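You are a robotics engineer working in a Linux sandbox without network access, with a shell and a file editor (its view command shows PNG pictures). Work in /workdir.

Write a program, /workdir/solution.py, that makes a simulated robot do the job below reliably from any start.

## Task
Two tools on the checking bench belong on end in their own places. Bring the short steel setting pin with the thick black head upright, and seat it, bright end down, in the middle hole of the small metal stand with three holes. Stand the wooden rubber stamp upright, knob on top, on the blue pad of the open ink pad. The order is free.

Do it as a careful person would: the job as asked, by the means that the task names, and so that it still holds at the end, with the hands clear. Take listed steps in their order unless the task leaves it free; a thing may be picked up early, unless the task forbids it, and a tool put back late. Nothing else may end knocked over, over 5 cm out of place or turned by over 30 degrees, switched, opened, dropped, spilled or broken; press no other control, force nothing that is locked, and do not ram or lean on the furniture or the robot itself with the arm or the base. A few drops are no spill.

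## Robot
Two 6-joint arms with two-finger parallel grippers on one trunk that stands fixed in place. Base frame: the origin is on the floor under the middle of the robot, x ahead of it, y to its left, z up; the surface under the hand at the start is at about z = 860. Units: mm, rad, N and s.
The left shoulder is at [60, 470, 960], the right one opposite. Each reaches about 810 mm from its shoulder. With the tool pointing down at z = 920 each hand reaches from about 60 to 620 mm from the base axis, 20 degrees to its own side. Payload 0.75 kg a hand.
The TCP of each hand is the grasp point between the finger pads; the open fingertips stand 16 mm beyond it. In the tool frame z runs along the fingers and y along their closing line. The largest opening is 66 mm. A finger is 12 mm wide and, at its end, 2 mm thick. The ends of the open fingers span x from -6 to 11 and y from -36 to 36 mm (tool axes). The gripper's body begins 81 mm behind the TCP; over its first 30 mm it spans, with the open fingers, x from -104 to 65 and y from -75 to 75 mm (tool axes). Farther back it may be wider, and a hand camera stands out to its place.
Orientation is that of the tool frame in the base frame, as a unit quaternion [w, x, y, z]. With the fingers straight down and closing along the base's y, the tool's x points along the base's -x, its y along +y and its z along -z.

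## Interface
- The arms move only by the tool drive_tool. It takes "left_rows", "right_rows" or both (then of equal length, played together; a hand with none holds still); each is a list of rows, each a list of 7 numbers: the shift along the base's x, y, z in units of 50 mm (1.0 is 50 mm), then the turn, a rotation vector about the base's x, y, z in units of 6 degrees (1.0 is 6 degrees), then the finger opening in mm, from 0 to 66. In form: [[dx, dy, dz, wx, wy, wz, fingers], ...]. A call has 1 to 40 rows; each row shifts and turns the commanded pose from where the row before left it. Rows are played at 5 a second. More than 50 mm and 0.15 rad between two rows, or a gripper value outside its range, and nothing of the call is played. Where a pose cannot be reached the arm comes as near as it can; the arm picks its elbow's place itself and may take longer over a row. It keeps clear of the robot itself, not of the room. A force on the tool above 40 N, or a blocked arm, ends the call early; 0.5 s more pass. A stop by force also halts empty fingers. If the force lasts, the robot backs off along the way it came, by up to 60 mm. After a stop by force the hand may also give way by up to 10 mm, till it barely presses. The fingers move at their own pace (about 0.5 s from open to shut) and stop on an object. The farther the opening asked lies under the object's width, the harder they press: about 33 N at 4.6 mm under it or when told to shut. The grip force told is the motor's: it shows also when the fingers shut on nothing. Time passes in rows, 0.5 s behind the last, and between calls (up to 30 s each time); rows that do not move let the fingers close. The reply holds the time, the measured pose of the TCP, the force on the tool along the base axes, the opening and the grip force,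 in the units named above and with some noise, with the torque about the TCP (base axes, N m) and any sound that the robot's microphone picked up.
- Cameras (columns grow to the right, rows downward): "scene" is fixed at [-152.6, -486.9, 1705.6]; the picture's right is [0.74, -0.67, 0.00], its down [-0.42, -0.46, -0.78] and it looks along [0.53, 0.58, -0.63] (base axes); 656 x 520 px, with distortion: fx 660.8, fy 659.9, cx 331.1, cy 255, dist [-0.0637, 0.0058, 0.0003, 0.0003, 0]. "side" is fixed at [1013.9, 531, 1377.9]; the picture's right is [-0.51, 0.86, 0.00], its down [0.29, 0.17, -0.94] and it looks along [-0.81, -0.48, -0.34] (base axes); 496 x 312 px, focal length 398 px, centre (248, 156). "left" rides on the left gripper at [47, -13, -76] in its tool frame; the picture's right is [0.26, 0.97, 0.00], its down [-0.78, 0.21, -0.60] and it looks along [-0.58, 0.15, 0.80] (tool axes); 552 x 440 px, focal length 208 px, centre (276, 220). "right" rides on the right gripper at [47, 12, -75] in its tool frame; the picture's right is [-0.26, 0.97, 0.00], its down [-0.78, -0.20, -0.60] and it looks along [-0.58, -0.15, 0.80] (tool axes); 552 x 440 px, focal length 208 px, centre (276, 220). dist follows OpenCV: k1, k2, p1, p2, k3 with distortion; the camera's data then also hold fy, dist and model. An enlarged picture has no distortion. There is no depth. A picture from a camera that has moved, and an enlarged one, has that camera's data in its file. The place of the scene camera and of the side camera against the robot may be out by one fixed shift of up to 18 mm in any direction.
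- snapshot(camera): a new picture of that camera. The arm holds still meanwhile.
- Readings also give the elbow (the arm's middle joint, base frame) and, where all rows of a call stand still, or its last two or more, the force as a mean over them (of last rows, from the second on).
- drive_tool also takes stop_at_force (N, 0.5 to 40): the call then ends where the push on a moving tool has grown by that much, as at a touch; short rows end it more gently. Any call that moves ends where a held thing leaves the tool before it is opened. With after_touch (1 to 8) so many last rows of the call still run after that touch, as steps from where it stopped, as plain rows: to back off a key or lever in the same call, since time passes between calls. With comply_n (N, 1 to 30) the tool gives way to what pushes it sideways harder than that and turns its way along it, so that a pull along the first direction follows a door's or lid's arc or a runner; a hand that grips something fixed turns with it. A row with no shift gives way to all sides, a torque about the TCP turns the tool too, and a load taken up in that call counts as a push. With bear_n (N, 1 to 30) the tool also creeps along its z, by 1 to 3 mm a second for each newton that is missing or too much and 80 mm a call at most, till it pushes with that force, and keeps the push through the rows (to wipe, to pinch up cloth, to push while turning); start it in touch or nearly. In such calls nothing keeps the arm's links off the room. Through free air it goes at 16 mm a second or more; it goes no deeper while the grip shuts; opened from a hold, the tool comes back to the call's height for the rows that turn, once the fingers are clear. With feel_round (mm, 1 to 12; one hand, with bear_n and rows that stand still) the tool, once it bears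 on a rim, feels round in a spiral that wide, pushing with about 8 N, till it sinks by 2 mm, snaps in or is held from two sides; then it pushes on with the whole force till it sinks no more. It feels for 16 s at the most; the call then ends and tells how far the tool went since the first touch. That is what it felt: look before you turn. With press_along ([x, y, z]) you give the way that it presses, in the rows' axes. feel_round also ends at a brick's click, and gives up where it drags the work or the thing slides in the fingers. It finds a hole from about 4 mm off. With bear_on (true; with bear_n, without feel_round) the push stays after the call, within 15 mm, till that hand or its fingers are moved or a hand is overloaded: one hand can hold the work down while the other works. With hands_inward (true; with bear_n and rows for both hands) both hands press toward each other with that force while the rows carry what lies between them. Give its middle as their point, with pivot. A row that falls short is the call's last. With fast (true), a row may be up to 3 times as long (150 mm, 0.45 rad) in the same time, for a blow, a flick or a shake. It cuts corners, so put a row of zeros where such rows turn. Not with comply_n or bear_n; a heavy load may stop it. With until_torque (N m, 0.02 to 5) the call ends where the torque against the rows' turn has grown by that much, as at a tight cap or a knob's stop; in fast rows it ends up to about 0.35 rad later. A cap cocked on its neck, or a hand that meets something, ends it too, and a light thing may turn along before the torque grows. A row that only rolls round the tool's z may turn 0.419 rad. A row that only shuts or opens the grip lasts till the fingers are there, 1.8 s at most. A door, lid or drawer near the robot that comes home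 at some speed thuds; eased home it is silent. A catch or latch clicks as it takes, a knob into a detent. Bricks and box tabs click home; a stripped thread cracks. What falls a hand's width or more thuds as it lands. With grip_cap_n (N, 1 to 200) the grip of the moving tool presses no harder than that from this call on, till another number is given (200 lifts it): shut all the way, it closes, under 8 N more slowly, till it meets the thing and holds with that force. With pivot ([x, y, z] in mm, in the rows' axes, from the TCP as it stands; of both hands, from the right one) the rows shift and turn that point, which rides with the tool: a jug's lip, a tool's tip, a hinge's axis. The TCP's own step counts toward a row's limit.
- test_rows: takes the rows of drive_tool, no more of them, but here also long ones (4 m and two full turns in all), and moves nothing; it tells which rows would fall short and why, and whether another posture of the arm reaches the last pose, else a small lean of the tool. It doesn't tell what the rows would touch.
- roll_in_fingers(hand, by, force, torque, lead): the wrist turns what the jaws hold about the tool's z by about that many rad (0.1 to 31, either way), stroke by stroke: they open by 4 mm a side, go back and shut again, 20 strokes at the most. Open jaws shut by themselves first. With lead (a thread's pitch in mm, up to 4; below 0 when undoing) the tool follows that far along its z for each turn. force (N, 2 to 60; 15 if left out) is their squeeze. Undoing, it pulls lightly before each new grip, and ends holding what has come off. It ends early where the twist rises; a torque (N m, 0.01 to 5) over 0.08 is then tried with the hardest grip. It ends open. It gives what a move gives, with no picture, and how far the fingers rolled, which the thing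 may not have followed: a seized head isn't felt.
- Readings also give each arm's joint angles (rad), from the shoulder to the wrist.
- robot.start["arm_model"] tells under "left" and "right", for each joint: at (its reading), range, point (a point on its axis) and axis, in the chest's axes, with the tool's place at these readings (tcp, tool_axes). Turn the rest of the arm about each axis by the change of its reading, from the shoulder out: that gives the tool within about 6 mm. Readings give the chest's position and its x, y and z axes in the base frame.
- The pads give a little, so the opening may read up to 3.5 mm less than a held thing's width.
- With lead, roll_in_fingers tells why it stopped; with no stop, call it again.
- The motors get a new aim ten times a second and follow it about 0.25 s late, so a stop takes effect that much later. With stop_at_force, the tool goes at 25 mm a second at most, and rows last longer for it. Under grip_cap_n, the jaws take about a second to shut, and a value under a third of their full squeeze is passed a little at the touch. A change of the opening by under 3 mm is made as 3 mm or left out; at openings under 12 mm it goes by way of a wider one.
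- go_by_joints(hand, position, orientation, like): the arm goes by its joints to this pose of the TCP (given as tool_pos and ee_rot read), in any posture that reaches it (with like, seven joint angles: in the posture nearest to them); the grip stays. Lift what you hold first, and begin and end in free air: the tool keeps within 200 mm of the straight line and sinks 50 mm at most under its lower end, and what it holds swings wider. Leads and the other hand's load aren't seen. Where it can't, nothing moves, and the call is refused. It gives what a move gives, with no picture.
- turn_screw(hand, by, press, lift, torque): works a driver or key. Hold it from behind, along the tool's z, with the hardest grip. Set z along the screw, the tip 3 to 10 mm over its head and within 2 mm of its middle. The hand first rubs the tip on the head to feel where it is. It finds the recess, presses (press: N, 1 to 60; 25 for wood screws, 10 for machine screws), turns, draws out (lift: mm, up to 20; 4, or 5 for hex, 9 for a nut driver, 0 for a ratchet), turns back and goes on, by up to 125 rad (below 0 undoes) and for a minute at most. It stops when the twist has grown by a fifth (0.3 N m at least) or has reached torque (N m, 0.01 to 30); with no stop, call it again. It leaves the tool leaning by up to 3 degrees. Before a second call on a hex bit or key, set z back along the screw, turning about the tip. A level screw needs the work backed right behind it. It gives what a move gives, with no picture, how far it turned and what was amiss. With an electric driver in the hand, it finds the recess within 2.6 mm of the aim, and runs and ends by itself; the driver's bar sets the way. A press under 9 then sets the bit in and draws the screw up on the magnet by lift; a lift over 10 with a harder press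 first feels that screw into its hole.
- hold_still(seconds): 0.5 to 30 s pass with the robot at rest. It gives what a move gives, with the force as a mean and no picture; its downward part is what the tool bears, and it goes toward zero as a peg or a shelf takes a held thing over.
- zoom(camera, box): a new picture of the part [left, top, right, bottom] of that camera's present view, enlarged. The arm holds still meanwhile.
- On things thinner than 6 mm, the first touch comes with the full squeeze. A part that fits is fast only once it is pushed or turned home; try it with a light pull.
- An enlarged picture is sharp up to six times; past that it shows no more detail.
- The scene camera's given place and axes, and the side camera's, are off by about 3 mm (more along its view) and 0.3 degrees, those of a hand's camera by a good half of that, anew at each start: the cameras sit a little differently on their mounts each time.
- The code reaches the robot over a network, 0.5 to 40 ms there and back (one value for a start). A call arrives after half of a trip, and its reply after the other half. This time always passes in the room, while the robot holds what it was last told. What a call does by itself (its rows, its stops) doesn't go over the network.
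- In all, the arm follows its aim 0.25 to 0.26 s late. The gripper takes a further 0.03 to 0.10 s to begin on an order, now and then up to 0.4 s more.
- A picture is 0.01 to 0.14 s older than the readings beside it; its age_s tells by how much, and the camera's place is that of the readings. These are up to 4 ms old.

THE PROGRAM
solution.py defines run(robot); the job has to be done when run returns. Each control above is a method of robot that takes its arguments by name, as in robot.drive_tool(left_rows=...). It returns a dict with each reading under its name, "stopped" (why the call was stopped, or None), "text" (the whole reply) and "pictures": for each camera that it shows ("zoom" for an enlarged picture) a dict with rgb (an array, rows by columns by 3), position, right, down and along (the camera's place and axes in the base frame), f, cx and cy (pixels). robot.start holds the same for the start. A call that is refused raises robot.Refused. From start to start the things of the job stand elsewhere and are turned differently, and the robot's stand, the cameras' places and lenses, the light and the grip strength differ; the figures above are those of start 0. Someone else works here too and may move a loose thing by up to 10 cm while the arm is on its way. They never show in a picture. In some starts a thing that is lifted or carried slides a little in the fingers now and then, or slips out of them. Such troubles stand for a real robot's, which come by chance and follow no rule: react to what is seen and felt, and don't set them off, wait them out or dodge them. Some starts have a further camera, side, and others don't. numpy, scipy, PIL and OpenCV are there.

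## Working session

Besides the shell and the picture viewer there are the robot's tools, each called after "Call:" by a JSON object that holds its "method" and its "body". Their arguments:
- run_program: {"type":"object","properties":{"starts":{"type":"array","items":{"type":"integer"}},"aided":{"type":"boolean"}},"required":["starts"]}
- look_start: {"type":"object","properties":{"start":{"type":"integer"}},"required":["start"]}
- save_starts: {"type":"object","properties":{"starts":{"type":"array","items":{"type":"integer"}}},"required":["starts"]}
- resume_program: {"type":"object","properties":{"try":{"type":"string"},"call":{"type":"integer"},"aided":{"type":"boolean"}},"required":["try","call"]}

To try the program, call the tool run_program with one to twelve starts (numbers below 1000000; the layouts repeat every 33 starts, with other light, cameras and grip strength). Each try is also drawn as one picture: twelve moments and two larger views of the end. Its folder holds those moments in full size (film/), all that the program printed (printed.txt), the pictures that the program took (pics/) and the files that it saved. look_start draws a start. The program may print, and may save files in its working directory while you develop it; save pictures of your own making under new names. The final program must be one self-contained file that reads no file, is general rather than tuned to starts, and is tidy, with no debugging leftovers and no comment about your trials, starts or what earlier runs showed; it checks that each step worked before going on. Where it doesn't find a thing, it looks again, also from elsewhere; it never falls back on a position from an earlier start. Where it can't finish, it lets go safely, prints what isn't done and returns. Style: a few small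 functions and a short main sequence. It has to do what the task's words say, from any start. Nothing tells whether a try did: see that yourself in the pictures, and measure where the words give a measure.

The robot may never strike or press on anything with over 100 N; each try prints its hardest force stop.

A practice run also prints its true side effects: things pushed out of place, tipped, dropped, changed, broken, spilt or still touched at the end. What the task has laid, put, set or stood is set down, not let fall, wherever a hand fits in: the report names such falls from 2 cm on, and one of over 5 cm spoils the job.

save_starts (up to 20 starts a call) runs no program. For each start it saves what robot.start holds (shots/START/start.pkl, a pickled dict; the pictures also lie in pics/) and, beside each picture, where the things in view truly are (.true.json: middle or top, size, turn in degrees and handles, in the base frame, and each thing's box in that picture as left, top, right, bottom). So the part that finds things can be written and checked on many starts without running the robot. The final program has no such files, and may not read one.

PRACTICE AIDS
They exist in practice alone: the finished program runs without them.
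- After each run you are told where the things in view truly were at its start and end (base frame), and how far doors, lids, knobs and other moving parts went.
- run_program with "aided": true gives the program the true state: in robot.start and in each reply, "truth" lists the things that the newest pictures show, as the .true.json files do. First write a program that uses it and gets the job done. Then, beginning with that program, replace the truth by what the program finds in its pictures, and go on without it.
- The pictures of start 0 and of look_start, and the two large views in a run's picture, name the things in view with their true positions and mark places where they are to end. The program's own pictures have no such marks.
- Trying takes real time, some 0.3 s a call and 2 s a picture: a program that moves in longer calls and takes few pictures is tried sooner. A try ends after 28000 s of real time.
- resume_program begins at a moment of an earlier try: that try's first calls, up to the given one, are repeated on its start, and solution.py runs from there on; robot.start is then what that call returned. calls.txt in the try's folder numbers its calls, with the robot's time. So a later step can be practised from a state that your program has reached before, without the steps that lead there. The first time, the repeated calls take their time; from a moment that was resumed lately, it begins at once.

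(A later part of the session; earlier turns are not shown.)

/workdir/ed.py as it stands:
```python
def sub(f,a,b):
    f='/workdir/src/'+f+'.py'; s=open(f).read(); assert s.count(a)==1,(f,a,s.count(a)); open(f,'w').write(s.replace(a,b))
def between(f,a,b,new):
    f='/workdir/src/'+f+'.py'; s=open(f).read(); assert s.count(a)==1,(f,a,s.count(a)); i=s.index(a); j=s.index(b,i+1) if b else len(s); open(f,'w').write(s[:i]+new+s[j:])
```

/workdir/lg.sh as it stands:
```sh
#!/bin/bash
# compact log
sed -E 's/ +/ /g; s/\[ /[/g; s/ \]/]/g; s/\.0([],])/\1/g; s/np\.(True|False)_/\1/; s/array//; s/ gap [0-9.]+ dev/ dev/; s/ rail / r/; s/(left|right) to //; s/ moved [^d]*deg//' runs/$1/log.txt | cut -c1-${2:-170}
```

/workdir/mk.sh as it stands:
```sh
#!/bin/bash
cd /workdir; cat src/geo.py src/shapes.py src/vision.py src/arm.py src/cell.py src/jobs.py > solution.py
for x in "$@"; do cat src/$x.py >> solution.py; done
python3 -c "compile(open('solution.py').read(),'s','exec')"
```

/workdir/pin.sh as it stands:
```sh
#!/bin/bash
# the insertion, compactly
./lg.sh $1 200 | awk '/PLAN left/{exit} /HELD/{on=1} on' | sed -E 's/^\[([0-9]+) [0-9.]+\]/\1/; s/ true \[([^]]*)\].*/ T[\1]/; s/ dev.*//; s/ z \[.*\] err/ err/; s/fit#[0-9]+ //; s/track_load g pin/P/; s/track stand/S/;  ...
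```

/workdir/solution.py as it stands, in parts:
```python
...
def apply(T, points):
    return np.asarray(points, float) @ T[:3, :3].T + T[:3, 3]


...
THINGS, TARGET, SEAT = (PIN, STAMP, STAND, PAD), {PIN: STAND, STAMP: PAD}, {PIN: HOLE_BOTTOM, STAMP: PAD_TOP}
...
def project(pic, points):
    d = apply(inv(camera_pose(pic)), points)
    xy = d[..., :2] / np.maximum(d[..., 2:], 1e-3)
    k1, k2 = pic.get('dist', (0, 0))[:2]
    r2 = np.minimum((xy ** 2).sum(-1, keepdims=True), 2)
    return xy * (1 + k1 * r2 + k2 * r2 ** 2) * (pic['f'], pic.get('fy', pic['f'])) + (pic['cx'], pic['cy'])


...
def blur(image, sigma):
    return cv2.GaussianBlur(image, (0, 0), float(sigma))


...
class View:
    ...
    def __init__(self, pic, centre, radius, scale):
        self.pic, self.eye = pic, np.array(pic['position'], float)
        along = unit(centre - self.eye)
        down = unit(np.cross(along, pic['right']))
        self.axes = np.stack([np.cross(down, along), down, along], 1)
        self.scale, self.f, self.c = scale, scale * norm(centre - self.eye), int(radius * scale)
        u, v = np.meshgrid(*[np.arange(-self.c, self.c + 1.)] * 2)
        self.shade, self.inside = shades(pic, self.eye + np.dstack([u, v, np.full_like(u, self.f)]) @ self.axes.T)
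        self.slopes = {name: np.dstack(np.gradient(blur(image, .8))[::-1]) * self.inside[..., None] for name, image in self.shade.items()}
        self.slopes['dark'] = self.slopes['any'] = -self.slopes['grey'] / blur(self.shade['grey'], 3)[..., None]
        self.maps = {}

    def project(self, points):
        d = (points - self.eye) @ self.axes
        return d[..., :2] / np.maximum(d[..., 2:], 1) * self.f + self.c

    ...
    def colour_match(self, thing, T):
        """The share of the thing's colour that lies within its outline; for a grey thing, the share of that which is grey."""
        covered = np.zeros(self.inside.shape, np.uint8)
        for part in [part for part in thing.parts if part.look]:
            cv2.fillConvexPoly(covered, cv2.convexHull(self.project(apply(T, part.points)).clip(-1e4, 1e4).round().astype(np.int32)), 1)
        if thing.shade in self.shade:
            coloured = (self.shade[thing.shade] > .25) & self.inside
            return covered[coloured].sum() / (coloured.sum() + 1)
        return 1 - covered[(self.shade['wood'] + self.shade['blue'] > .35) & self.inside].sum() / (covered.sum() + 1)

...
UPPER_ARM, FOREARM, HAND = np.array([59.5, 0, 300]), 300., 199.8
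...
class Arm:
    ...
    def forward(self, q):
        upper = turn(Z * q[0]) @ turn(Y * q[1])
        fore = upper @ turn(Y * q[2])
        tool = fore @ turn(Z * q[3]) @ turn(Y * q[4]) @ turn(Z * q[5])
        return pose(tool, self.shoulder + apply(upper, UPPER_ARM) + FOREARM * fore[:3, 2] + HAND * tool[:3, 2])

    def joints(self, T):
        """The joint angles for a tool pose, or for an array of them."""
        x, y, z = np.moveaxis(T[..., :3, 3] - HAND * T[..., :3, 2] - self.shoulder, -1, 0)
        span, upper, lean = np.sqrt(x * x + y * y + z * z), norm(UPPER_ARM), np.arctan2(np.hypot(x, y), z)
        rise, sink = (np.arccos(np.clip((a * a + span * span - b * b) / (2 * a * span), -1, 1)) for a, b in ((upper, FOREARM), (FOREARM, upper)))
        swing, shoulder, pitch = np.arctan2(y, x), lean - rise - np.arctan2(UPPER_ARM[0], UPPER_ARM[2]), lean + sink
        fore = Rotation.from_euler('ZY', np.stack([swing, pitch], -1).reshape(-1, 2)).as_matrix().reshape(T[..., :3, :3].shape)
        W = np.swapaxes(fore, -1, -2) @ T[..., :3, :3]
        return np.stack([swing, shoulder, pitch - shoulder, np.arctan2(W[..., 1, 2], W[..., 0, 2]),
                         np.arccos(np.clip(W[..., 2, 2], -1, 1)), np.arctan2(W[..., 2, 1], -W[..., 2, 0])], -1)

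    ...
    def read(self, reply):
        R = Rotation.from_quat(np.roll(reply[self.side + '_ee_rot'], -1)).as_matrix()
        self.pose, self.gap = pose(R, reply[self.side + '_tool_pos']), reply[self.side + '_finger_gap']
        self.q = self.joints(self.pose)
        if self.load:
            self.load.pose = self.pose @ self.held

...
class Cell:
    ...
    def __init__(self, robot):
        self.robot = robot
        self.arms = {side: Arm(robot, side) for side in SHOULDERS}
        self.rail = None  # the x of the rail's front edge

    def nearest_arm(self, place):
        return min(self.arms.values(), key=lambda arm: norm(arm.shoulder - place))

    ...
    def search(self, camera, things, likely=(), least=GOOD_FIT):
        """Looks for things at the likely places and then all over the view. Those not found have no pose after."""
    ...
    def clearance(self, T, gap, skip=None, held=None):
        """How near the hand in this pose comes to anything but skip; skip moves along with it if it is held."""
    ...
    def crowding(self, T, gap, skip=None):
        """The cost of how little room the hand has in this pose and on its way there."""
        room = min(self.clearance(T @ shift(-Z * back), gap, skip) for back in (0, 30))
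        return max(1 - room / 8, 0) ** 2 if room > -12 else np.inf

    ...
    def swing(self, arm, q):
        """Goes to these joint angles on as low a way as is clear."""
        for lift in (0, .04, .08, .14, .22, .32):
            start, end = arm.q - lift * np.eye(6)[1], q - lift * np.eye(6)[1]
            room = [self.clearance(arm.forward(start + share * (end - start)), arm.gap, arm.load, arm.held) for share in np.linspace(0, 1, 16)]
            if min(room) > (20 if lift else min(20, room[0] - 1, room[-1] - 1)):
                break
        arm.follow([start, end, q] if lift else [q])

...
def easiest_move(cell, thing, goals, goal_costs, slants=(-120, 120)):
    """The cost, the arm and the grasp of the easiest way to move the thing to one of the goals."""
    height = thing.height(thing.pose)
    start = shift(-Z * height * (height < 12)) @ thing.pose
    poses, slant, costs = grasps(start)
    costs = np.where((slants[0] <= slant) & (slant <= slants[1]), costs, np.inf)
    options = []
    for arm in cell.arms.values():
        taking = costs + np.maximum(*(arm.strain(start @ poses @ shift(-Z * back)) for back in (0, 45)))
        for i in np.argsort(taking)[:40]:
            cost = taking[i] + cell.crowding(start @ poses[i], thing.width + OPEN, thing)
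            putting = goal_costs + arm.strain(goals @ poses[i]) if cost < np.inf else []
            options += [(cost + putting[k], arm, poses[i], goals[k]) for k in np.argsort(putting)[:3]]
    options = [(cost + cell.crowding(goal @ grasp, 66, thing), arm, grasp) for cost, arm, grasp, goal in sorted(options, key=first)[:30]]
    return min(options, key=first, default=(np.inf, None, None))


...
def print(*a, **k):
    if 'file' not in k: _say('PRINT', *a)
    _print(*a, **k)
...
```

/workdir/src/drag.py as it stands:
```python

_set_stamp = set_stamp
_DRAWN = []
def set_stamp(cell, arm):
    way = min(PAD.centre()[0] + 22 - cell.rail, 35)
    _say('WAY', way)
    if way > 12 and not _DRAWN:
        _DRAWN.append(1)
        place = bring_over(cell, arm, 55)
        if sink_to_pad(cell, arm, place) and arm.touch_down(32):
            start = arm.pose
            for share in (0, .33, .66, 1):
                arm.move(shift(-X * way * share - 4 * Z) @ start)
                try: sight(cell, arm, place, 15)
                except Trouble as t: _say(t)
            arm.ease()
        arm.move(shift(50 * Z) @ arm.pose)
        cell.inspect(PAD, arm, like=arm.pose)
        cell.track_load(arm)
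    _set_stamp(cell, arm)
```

```bash
cd /workdir; ./lg.sh 027_start96 175 | sed -n '/WAY/,$p' | sed -E 's/ dev.*//; s/fit#[0-9]+ //' | grep -v HELD | cut -c1-150 | head -90; ./pin.sh 027_start96 220 | head -8
```

```text
[110 148.5] WAY 31.061116203320807
[111 152.8] swing [501.3 171.2 993.6] z [1. 3. -100.] q [-0.6 0.7 0.7 0. 1.7 -0.5] err [1. 1.8 1.6] r527.0
[112 152.8] track_load stamp q=0.56 c=[502.1 174.6 968.8] tilt 2 true [496, 172, 975] tilt 8 yaw -78.0
[112 152.8] track k pad q=0.42 c=[532.9 181.3 857.9] tilt 1 true [522, 168, 874] tilt None yaw -167.0
[112 152.8] SIGHT [5.6 0.6 65.4]
[113 155.6] move [498.4 171.4 969.9] err [0.2 -1. 0.9] 0.2deg F [22.4 -13.9 4.8]
[114 155.6] track_load stamp q=0.57 c=[497.9 172. 944.8] tilt 2 true [492, 169, 951] tilt 8 yaw -76.0
[114 155.6] track k pad q=0.36 c=[531.8 178.4 857.7] tilt 1 true [522, 168, 874] tilt None yaw -167.0
[114 155.6] SIGHT [2. 1.1 41.5]
[115 158.4] move [498.3 169.1 951.3] err [-0.2 -0.4 -2.2] 0.1deg F [5.9 -3.7 6.6]
[116 158.4] track_load stamp q=0.56 c=[496.9 170.4 923.3] tilt 2 true [491, 167, 929] tilt 8 yaw -77.0
[116 158.4] track k pad q=0.33 c=[530.3 176.3 858.9] tilt 1 true [522, 168, 874] tilt None yaw -167.0
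[116 158.4] SIGHT [1.7 1.4 18.7]
[117 160.6] move [496.9 167.3 940.6] err [0.7 0.5 0.] 0.4deg F [5.7 -3.6 5.9]
[118 161.5] move [497.6 167.8 937.6] err [0.2 -0.2 -0.5] 0.0deg F [6.2 -3. 5.6]
[119 162.5] move [497.6 167.8 934.1] err [-0.2 -0.5 1.5] 0.1deg F [19.3 -11.3 11.5]
[120 163.4] move! [497.6 167.8 932.6] err [-0.2 -0.6 2.9] 0.5deg F [19.3 -13.6 14.3]
[121 164.3] move! [497.6 167.8 932.5] err [0. -0.7 3.2] 0.5deg F [-20.7 13.4 0.]
[122 165.1] EASE
[122 165.1] TOUCH True
[123 166] move! [497.7 166.9 931.5] err [0.1 0.2 4.] 0.3deg F [13.2 -9.5 12.3]
[124 166] track_load stamp q=0.56 c=[496.1 169. 910.7] tilt 1 true [491, 166, 916] tilt 8 yaw -77.0
[124 166] track k pad q=0.32 c=[529.6 174.9 858.5] tilt 2 true [522, 168, 874] tilt None yaw -167.0
[124 166] SIGHT [1.9 0.4 6.5]
[125 168.1] move [487.4 166.9 931.5] err [1.6 0.9 4.2] 1.0deg F [22.4 -14.2 7.7]
[126 168.1] track_load stamp q=0.57 c=[488. 169. 910.3] tilt 2 true [482, 166, 916] tilt 8 yaw -77.0
[126 168.1] track k pad q=0.00 c=[529.6 174.9 858.5] tilt 2 true [522, 168, 874] tilt None yaw -167.0
[126 168.1] SIGHT [-5.9 1.6 6.1]
[127 169.9] move [477.2 166.9 931.5] err [2.5 0. 4.2] 0.7deg F [21.5 -13.1 8.9]
[128 169.9] track_load stamp q=0.54 c=[478.6 168.6 910.3] tilt 1 true [473, 165, 916] tilt 8 yaw -76.0
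[128 169.9] track k pad q=0.00 c=[529.6 174.9 858.5] tilt 2 true [518, 170, 874] tilt None yaw -165.0
[128 169.9] SIGHT [-15.4 2.9 6.2]
[129 171.8] move [466.6 166.9 931.5] err [0.8 0.4 3.9] 0.6deg F [21.6 -13.1 10.8]
[130 171.8] track_load stamp q=0.52 c=[466.4 169. 910.1] tilt 0 true [460, 165, 916] tilt 8 yaw -77.0
[130 171.8] track k pad q=0.00 c=[524. 176.1 847.2] tilt 2 true [506, 172, 874] tilt None yaw -164.0
[130 171.8] SIGHT [-28. 4.9 6.1]
[131 173] EASE
[132 175.6] move [466.6 167.2 985.4] err [-2.5 -0.3 -9.3] 1.9deg F [-10.6 7.4 -7.7]
[133 178.7] swing [539.6 299.9 998.5] z [0. -0. -100.] q [-0.3 0.6 1. 0. 1.6 -0.3] err [-0.7 -0.3 -6.2] r527.0
[135 178.7] examine k pad q=0.30 c=[524.8 195. 840.9] tilt 1 true [504, 173, 874] tilt None yaw -163.0
[136 178.7] examine k pad q=0.12 c=[522. 200.6 868.2] tilt 0 true [504, 173, 874] tilt None yaw -163.0
[137 178.7] examine k pad q=0.22 c=[480.2 183.2 870.8] tilt 1 true [504, 173, 874] tilt None yaw -163.0
[137 178.7] RAIL 512.0
[138 178.7] track_load stamp q=0.55 c=[538.2 300.7 965.5] tilt 0 true [534, 297, 972] tilt 9 yaw -72.0
[139 184.2] swing [490.4 185.6 968.5] z [-1. 2. -100.] q [-0.6 0.6 1. 0. 1.6 -0.5] err [0.1 -0.9 -1.6] r512.0
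[140 184.2] track_load stamp q=0.57 c=[488.9 186.6 941.6] tilt 2 true [483, 183, 947] tilt 8 yaw -74.0
[140 184.2] track k pad q=0.43 c=[513.1 183.9 855.3] tilt 1 true [504, 173, 874] tilt None yaw -163.0
[140 184.2] SIGHT [13.9 9.1 40.1]
[141 186.8] move [480. 173.3 966.6] err [-0.9 0.3 -2.1] 0.6deg F [19.2 -12.1 3.7]
[142 186.8] track_load stamp q=0.59 c=[477.5 175.1 938.9] tilt 2 true [472, 171, 945] tilt 9 yaw -74.0
[142 186.8] track k pad q=0.33 c=[513.9 182.6 855.5] tilt 1 true [504, 173, 874] tilt None yaw -163.0
[142 186.8] SIGHT [-1.4 2. 37.4]
[143 189.5] move [480.4 172.4 949.2] err [1.4 -0.6 3.7] 0.5deg F [18.6 -13.3 4.7]
[144 189.5] track_load stamp q=0.58 c=[480.7 173.4 927.] tilt 1 true [475, 170, 934] tilt 8 yaw -73.0
[144 189.5] track k pad q=0.35 c=[512.9 181.6 858.4] tilt 1 true [504, 173, 874] tilt None yaw -163.0
[144 189.5] SIGHT [3.2 -0.5 22.7]
[145 191.7] move [479.2 171.7 940.2] err [0. -0.3 -1.4] 0.5deg F [5.2 -4. 6.5]
[146 192.6] move [479.2 171.4 935.8] err [-0.3 0. 0.4] 0.1deg F [6.2 -4.4 5.6]
[147 193.5] move! [479.2 171.4 933.2] err [-0.2 0. 2.] 0.2deg F [7.6 -6.5 10.7]
[148 194.5] move! [479.2 171.4 932.2] err [0. -0.1 2.8] 0.2deg F [5.7 -4.6 12.2]
[149 195.4] move! [479.2 171.4 932.] err [0.2 -0.3 2.8] 0.3deg F [-0.8 -1. 11.]
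[150 196.1] EASE
[150 196.1] TOUCH True
[151 196.1] track_load stamp q=0.52 c=[477.7 172.4 909.9] tilt 1 true [472, 169, 916] tilt 9 yaw -73.0
[151 196.1] track k pad q=0.21 c=[510.1 180.9 860.1] tilt 1 true [504, 173, 874] tilt None yaw -163.0
[151 196.1] SIGHT [2.8 -1.3 3.9]
[152 198.2] grip left 66 -> 66.0
[153 201.2] move [479.9 170.9 1000.] err [0. -0.5 -1.8] 0.3deg F [-8.6 5.7 -9.3]
[154 202.5] swing [495.7 180.9 1024.7] z [17. -0. -98.] q [-0.6 0.5 1. 0.1 1.5 -0.6] err [-0.5 0.2 3.] r512.0
[155 202.5] track k pad q=0.14 c=[512. 188.4 860.] tilt 1 true [504, 173, 874] tilt None yaw -163.0
[155 202.5] track stamp q=0.66 c=[479.7 179.9 906.8] tilt 7 true [468, 166, 913] tilt 0 yaw -73.0
[155 202.5] track k pad q=0.12 c=[509.1 187.7 860.6] tilt 1 true [504, 173, 874] tilt None yaw -163.0
[155 202.5] CONFIRMED left rubber stamp False
[156 204.6] swing [463.3 172.4 1049.5] z [17. 0. -98.] q [-0.7 0.4 1. 0.1 1.6 -0.7] err [2.2 1.3 0.4] r512.0
[158 204.6] examine stamp q=0.57 c=[482.4 181.1 910.1] tilt 9 true [468, 166, 913] tilt 0 yaw -73.0
[158 204.6] RAIL 523.0
[159 204.6] track k pad q=0.24 c=[519. 190.2 863.6] tilt 1 true [504, 173, 874] tilt None yaw -163.0
[159 204.6] track stamp q=0.56 c=[482.9 181.1 909.9] tilt 8 true [468, 166, 913] tilt 0 yaw -73.0
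[159 204.6] CONFIRMED left rubber stamp True
[160 210.8] swing [300. 470. 1150.] z [0. 0. -100.] q [0. -0.3 1.6 0. 1.9 0.] err [-4.1 -1.5 7.8] r523.0
[161 210.8] track stand q=0.55 c=[427.5 -221.1 875.8] tilt 1 true [431, -219, 879] tilt 0 yaw -90.0
[161 210.8] track g pin q=0.76 c=[424.1 -220.9 905.3] tilt 1 true [432, -219, 912] tilt 0 yaw 79.0
[161 210.8] CONFIRMED scene setting pin True
[162 210.8] track k pad q=0.00 c=[529.1 176.2 865.] tilt 2 true [504, 173, 874] tilt None yaw -163.0
[162 210.8] track stamp q=0.60 c=[467.1 165.3 911.2] tilt 0 true [468, 166, 913] tilt 0 yaw -73.0
[162 210.8] track k pad q=0.00 c=[503. 170.4 863.1] tilt 1 true [504, 173, 874] tilt None yaw -163.0
[162 210.8] CONFIRMED scene rubber stamp False
[163 216.9] swing [468.7 181.2 1048.8] z [17. -0. -98.] q [-0.7 0.4 1. 0.1 1.5 -0.7] err [0.4 1.1 -14.1] r523.0
[165 216.9] examine stamp q=0.55 c=[481.7 180.1 907.5] tilt 8 true [468, 166, 913] tilt 0 yaw -73.0
[165 216.9] RAIL 522.0

25 H [-2.3 1.3 3.7] [-85. -1. -52.]
26 swing [424. -216.1 981.8] err [-3.7 1.6 4.1] r512.0
27 P q=0.66 [427.5 -213.1 963.4] tilt 3 T[438, -228, 962] | P q=0.33 [426.6 -213. 965.7] tilt 4 T[438, -228, 962] | H [-0.7 1.4 5.7] [-85. -0. -52.] | S q=0.24 [445.2 -195.5 901.9] tilt 3 T[430, -220, 879] | SIGHT [2.4 -
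28 move [421.6 -216.3 976.6] err [0.7 0.4 -0.7] 0.2deg F [-7.9 -11.6 -0.9]
29 P q=0.61 [428.9 -214.7 953.6] tilt 3 T[439, -230, 952] | P q=0.62 [428.9 -214.7 953.5] tilt 2 T[439, -230, 952] | H [-0.7 1.4 5.7] [-85. -0. -52.] | S q=0.27 [464.3 -200.7 895.4] tilt 2 T[430, -220, 879] | PRINT the p
30 grip right 0 -> 21.0
31 move [422.6 -215.5 983.3] err [0.6 -1.3 0.3] 0.5deg F [1.4 0.4 -10.6]
```

```bash
cd /workdir; rm src/drag.py; diff -r src src_v5; ./mk.sh; python3 - <<'E'
import ast,re,collections
s=open('solution.py').read(); t=ast.parse(s)
uses=collections.Counter(n.id for n in ast.walk(t) if isinstance(n,ast.Name) and isinstance(n.ctx,ast.Load))+collections.Counter(n.attr for n in ast.walk(t) if isinstance(n,ast.Attribute) and isinstance(n.ctx,ast.Load))
defs=[n.name for n in ast.walk(t) if isinstance(n,(ast.FunctionDef,ast.ClassDef))]+[n.id for n in ast.walk(t) if isinstance(n,ast.Name) and isinstance(n.ctx,ast.Store)]+[a.asname or a.name for n in ast.walk(t) if isinstance(n,(ast.Import,ast.ImportFrom)) for a in n.names]+[a.arg for n in ast.walk(t) if isinstance(n,ast.arguments) for a in n.args]+[n.attr for n in ast.walk(t) if isinstance(n,ast.Attribute) and isinstance(n.ctx,ast.Store)]
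print('unused',sorted({d for d in defs if not uses[d]}))
print('longest',sorted(((n.end_lineno-n.lineno+1,n.name) for n in ast.walk(t) if isinstance(n,ast.FunctionDef)),reverse=True)[:8], 'functions',sum(isinstance(n,ast.FunctionDef) for n in ast.walk(t)))
print('wide',[(i+1,len(l)) for i,l in enumerate(s.splitlines()) if len(l)>135])
print([l for l in s.splitlines() if re.search(r'truth|open\(|pickle|print\(|start \d|trial',l)])
E
grep -n -B3 -A2 "^# ------" solution.py | head -80
```

```text
unused ['_', '__init__']
longest [(21, 'fit'), (21, 'attempt'), (19, 'track_load'), (19, 'confirmed'), (18, 'outline'), (17, 'spots'), (17, 'pick'), (16, 'follow')] functions 98
wide [(272, 138), (303, 136), (421, 145), (673, 143), (765, 137)]
['        print(trouble)', "            print(f'not done: the {thing.name} is not in its place')"]
22-    """A step did not work out; the job is taken up again from a fresh look."""
23-
24-
25:# ---------------------------------------------------------------- geometry
26-
27-def first(entry):
--
60-    return np.array([turn(Z * a * DEG) for a in range(0, 360, step)])
61-
62-
63:# ---------------------------------------------------------------- shapes
64-
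65-def lathe(profile, x=0):
--
169-            for x0, x1, heights in ((0, 100, (RAIL_LOW, RAIL_TOP)), (128, 216, (RAIL_LOW, BENCH + 104)))]
170-
171-
172:# ---------------------------------------------------------------- pictures
173-
174-GOOD_FIT = {PIN: .44, STAND: .38, STAMP: .24, PAD: .18}  # the least quality of a fit that is believed
--
385-    return max(fits, key=first)[:2]
386-
387-
388:# ---------------------------------------------------------------- arms
389-
390-SHOULDERS = {'left': np.array([60, 470, 960.]), 'right': np.array([60, -470, 960.])}
--
496-        self.play([self.command] * 3)
497-
498-
499:# ---------------------------------------------------------------- the work cell
500-
501-def tool_pose(place, heading, lean):
--
698-        self.travel(arm, poses[self.cheapest(arm, poses, costs)])
699-
700-
701:# ---------------------------------------------------------------- planning
702-
703-SLANTS = {PIN: (50, 62), STAMP: (0, 30)}  # the slants of grasp at which the camera sees the thing's foot and its place
--
780-    return arm, grasp, True
781-
782-
783:# ---------------------------------------------------------------- handling
784-
785-def close_in(cell, thing, arm, grasp):
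--
931-        release(arm)
932-
933-
934:# ---------------------------------------------------------------- the job
935-
936-def in_place(thing, slack=0):
```

```bash
cd /workdir; cat > e9.py <<'E'
from ed import *
sub('cell','''        self.rail = None  # the x of the rail's front edge
''','''        self.rail = None  # the x of the rail's front edge
        for thing in THINGS:
            thing.pose = None
''')
sub('vision','''        self.slopes = {name: np.dstack(np.gradient(blur(image, .8))[::-1]) * self.inside[..., None] for name, image in self.shade.items()}
''','''        self.slopes = {name: np.dstack(np.gradient(blur(image, .8))[::-1]) * self.inside[..., None]
                       for name, image in self.shade.items()}
''')
sub('vision','''            cv2.fillConvexPoly(covered, cv2.convexHull(self.project(apply(T, part.points)).clip(-1e4, 1e4).round().astype(np.int32)), 1)
''','''            corners = self.project(apply(T, part.points)).clip(-1e4, 1e4).round().astype(np.int32)
            cv2.fillConvexPoly(covered, cv2.convexHull(corners), 1)
''')
sub('arm','''        rise, sink = (np.arccos(np.clip((a * a + span * span - b * b) / (2 * a * span), -1, 1)) for a, b in ((upper, FOREARM), (FOREARM, upper)))
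''','''        rise, sink = (np.arccos(np.clip((a * a + span * span - b * b) / (2 * a * span), -1, 1))
                      for a, b in ((upper, FOREARM), (FOREARM, upper)))
''')
sub('cell','''            room = [self.clearance(arm.forward(start + share * (end - start)), arm.gap, arm.load, arm.held) for share in np.linspace(0, 1, 16)]
''','''            room = [self.clearance(arm.forward(on_way), arm.gap, arm.load, arm.held) for on_way in np.linspace(start, end, 16)]
''')
sub('jobs','''    options = [(cost + cell.crowding(goal @ grasp, 66, thing), arm, grasp) for cost, arm, grasp, goal in sorted(options, key=first)[:30]]
''','''    options = [(cost + cell.crowding(goal @ grasp, 66, thing), arm, grasp)
               for cost, arm, grasp, goal in sorted(options, key=first)[:30]]
''')
E
python3 e9.py; ./mk.sh; cp solution.py final_a.py.bak; tail -n 30 solution.py
```

```text
        return step(cell, *arguments)
    except (Trouble, cell.robot.Refused) as trouble:
        print(trouble)
        for arm in cell.arms.values() if step is not recover else ():
            guarded(recover, cell, arm)


def do_job(cell, thing):
    """Keeps at it till the thing is in its place, with a new grasp if the same one has failed twice."""
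    failures = 0
    for _ in range(8):
        if guarded(attempt, cell, thing, failures > 1):
            return True
        failures = failures + 1 if cell.loaded_arm() else 0
    for _ in range(3):
        if cell.loaded_arm():
            guarded(set_aside, cell, cell.loaded_arm())
    return False


def run(robot):
    cell = Cell(robot)
    guarded(Cell.search, cell, 'scene', THINGS)
    for thing in (PIN, STAMP):
        do_job(cell, thing)
    for thing in (PIN, STAMP):
        guarded(Cell.park, cell)
        if not (guarded(confirmed, cell, 'scene', thing) or do_job(cell, thing)):
            print(f'not done: the {thing.name} is not in its place')
    guarded(Cell.park, cell)
```

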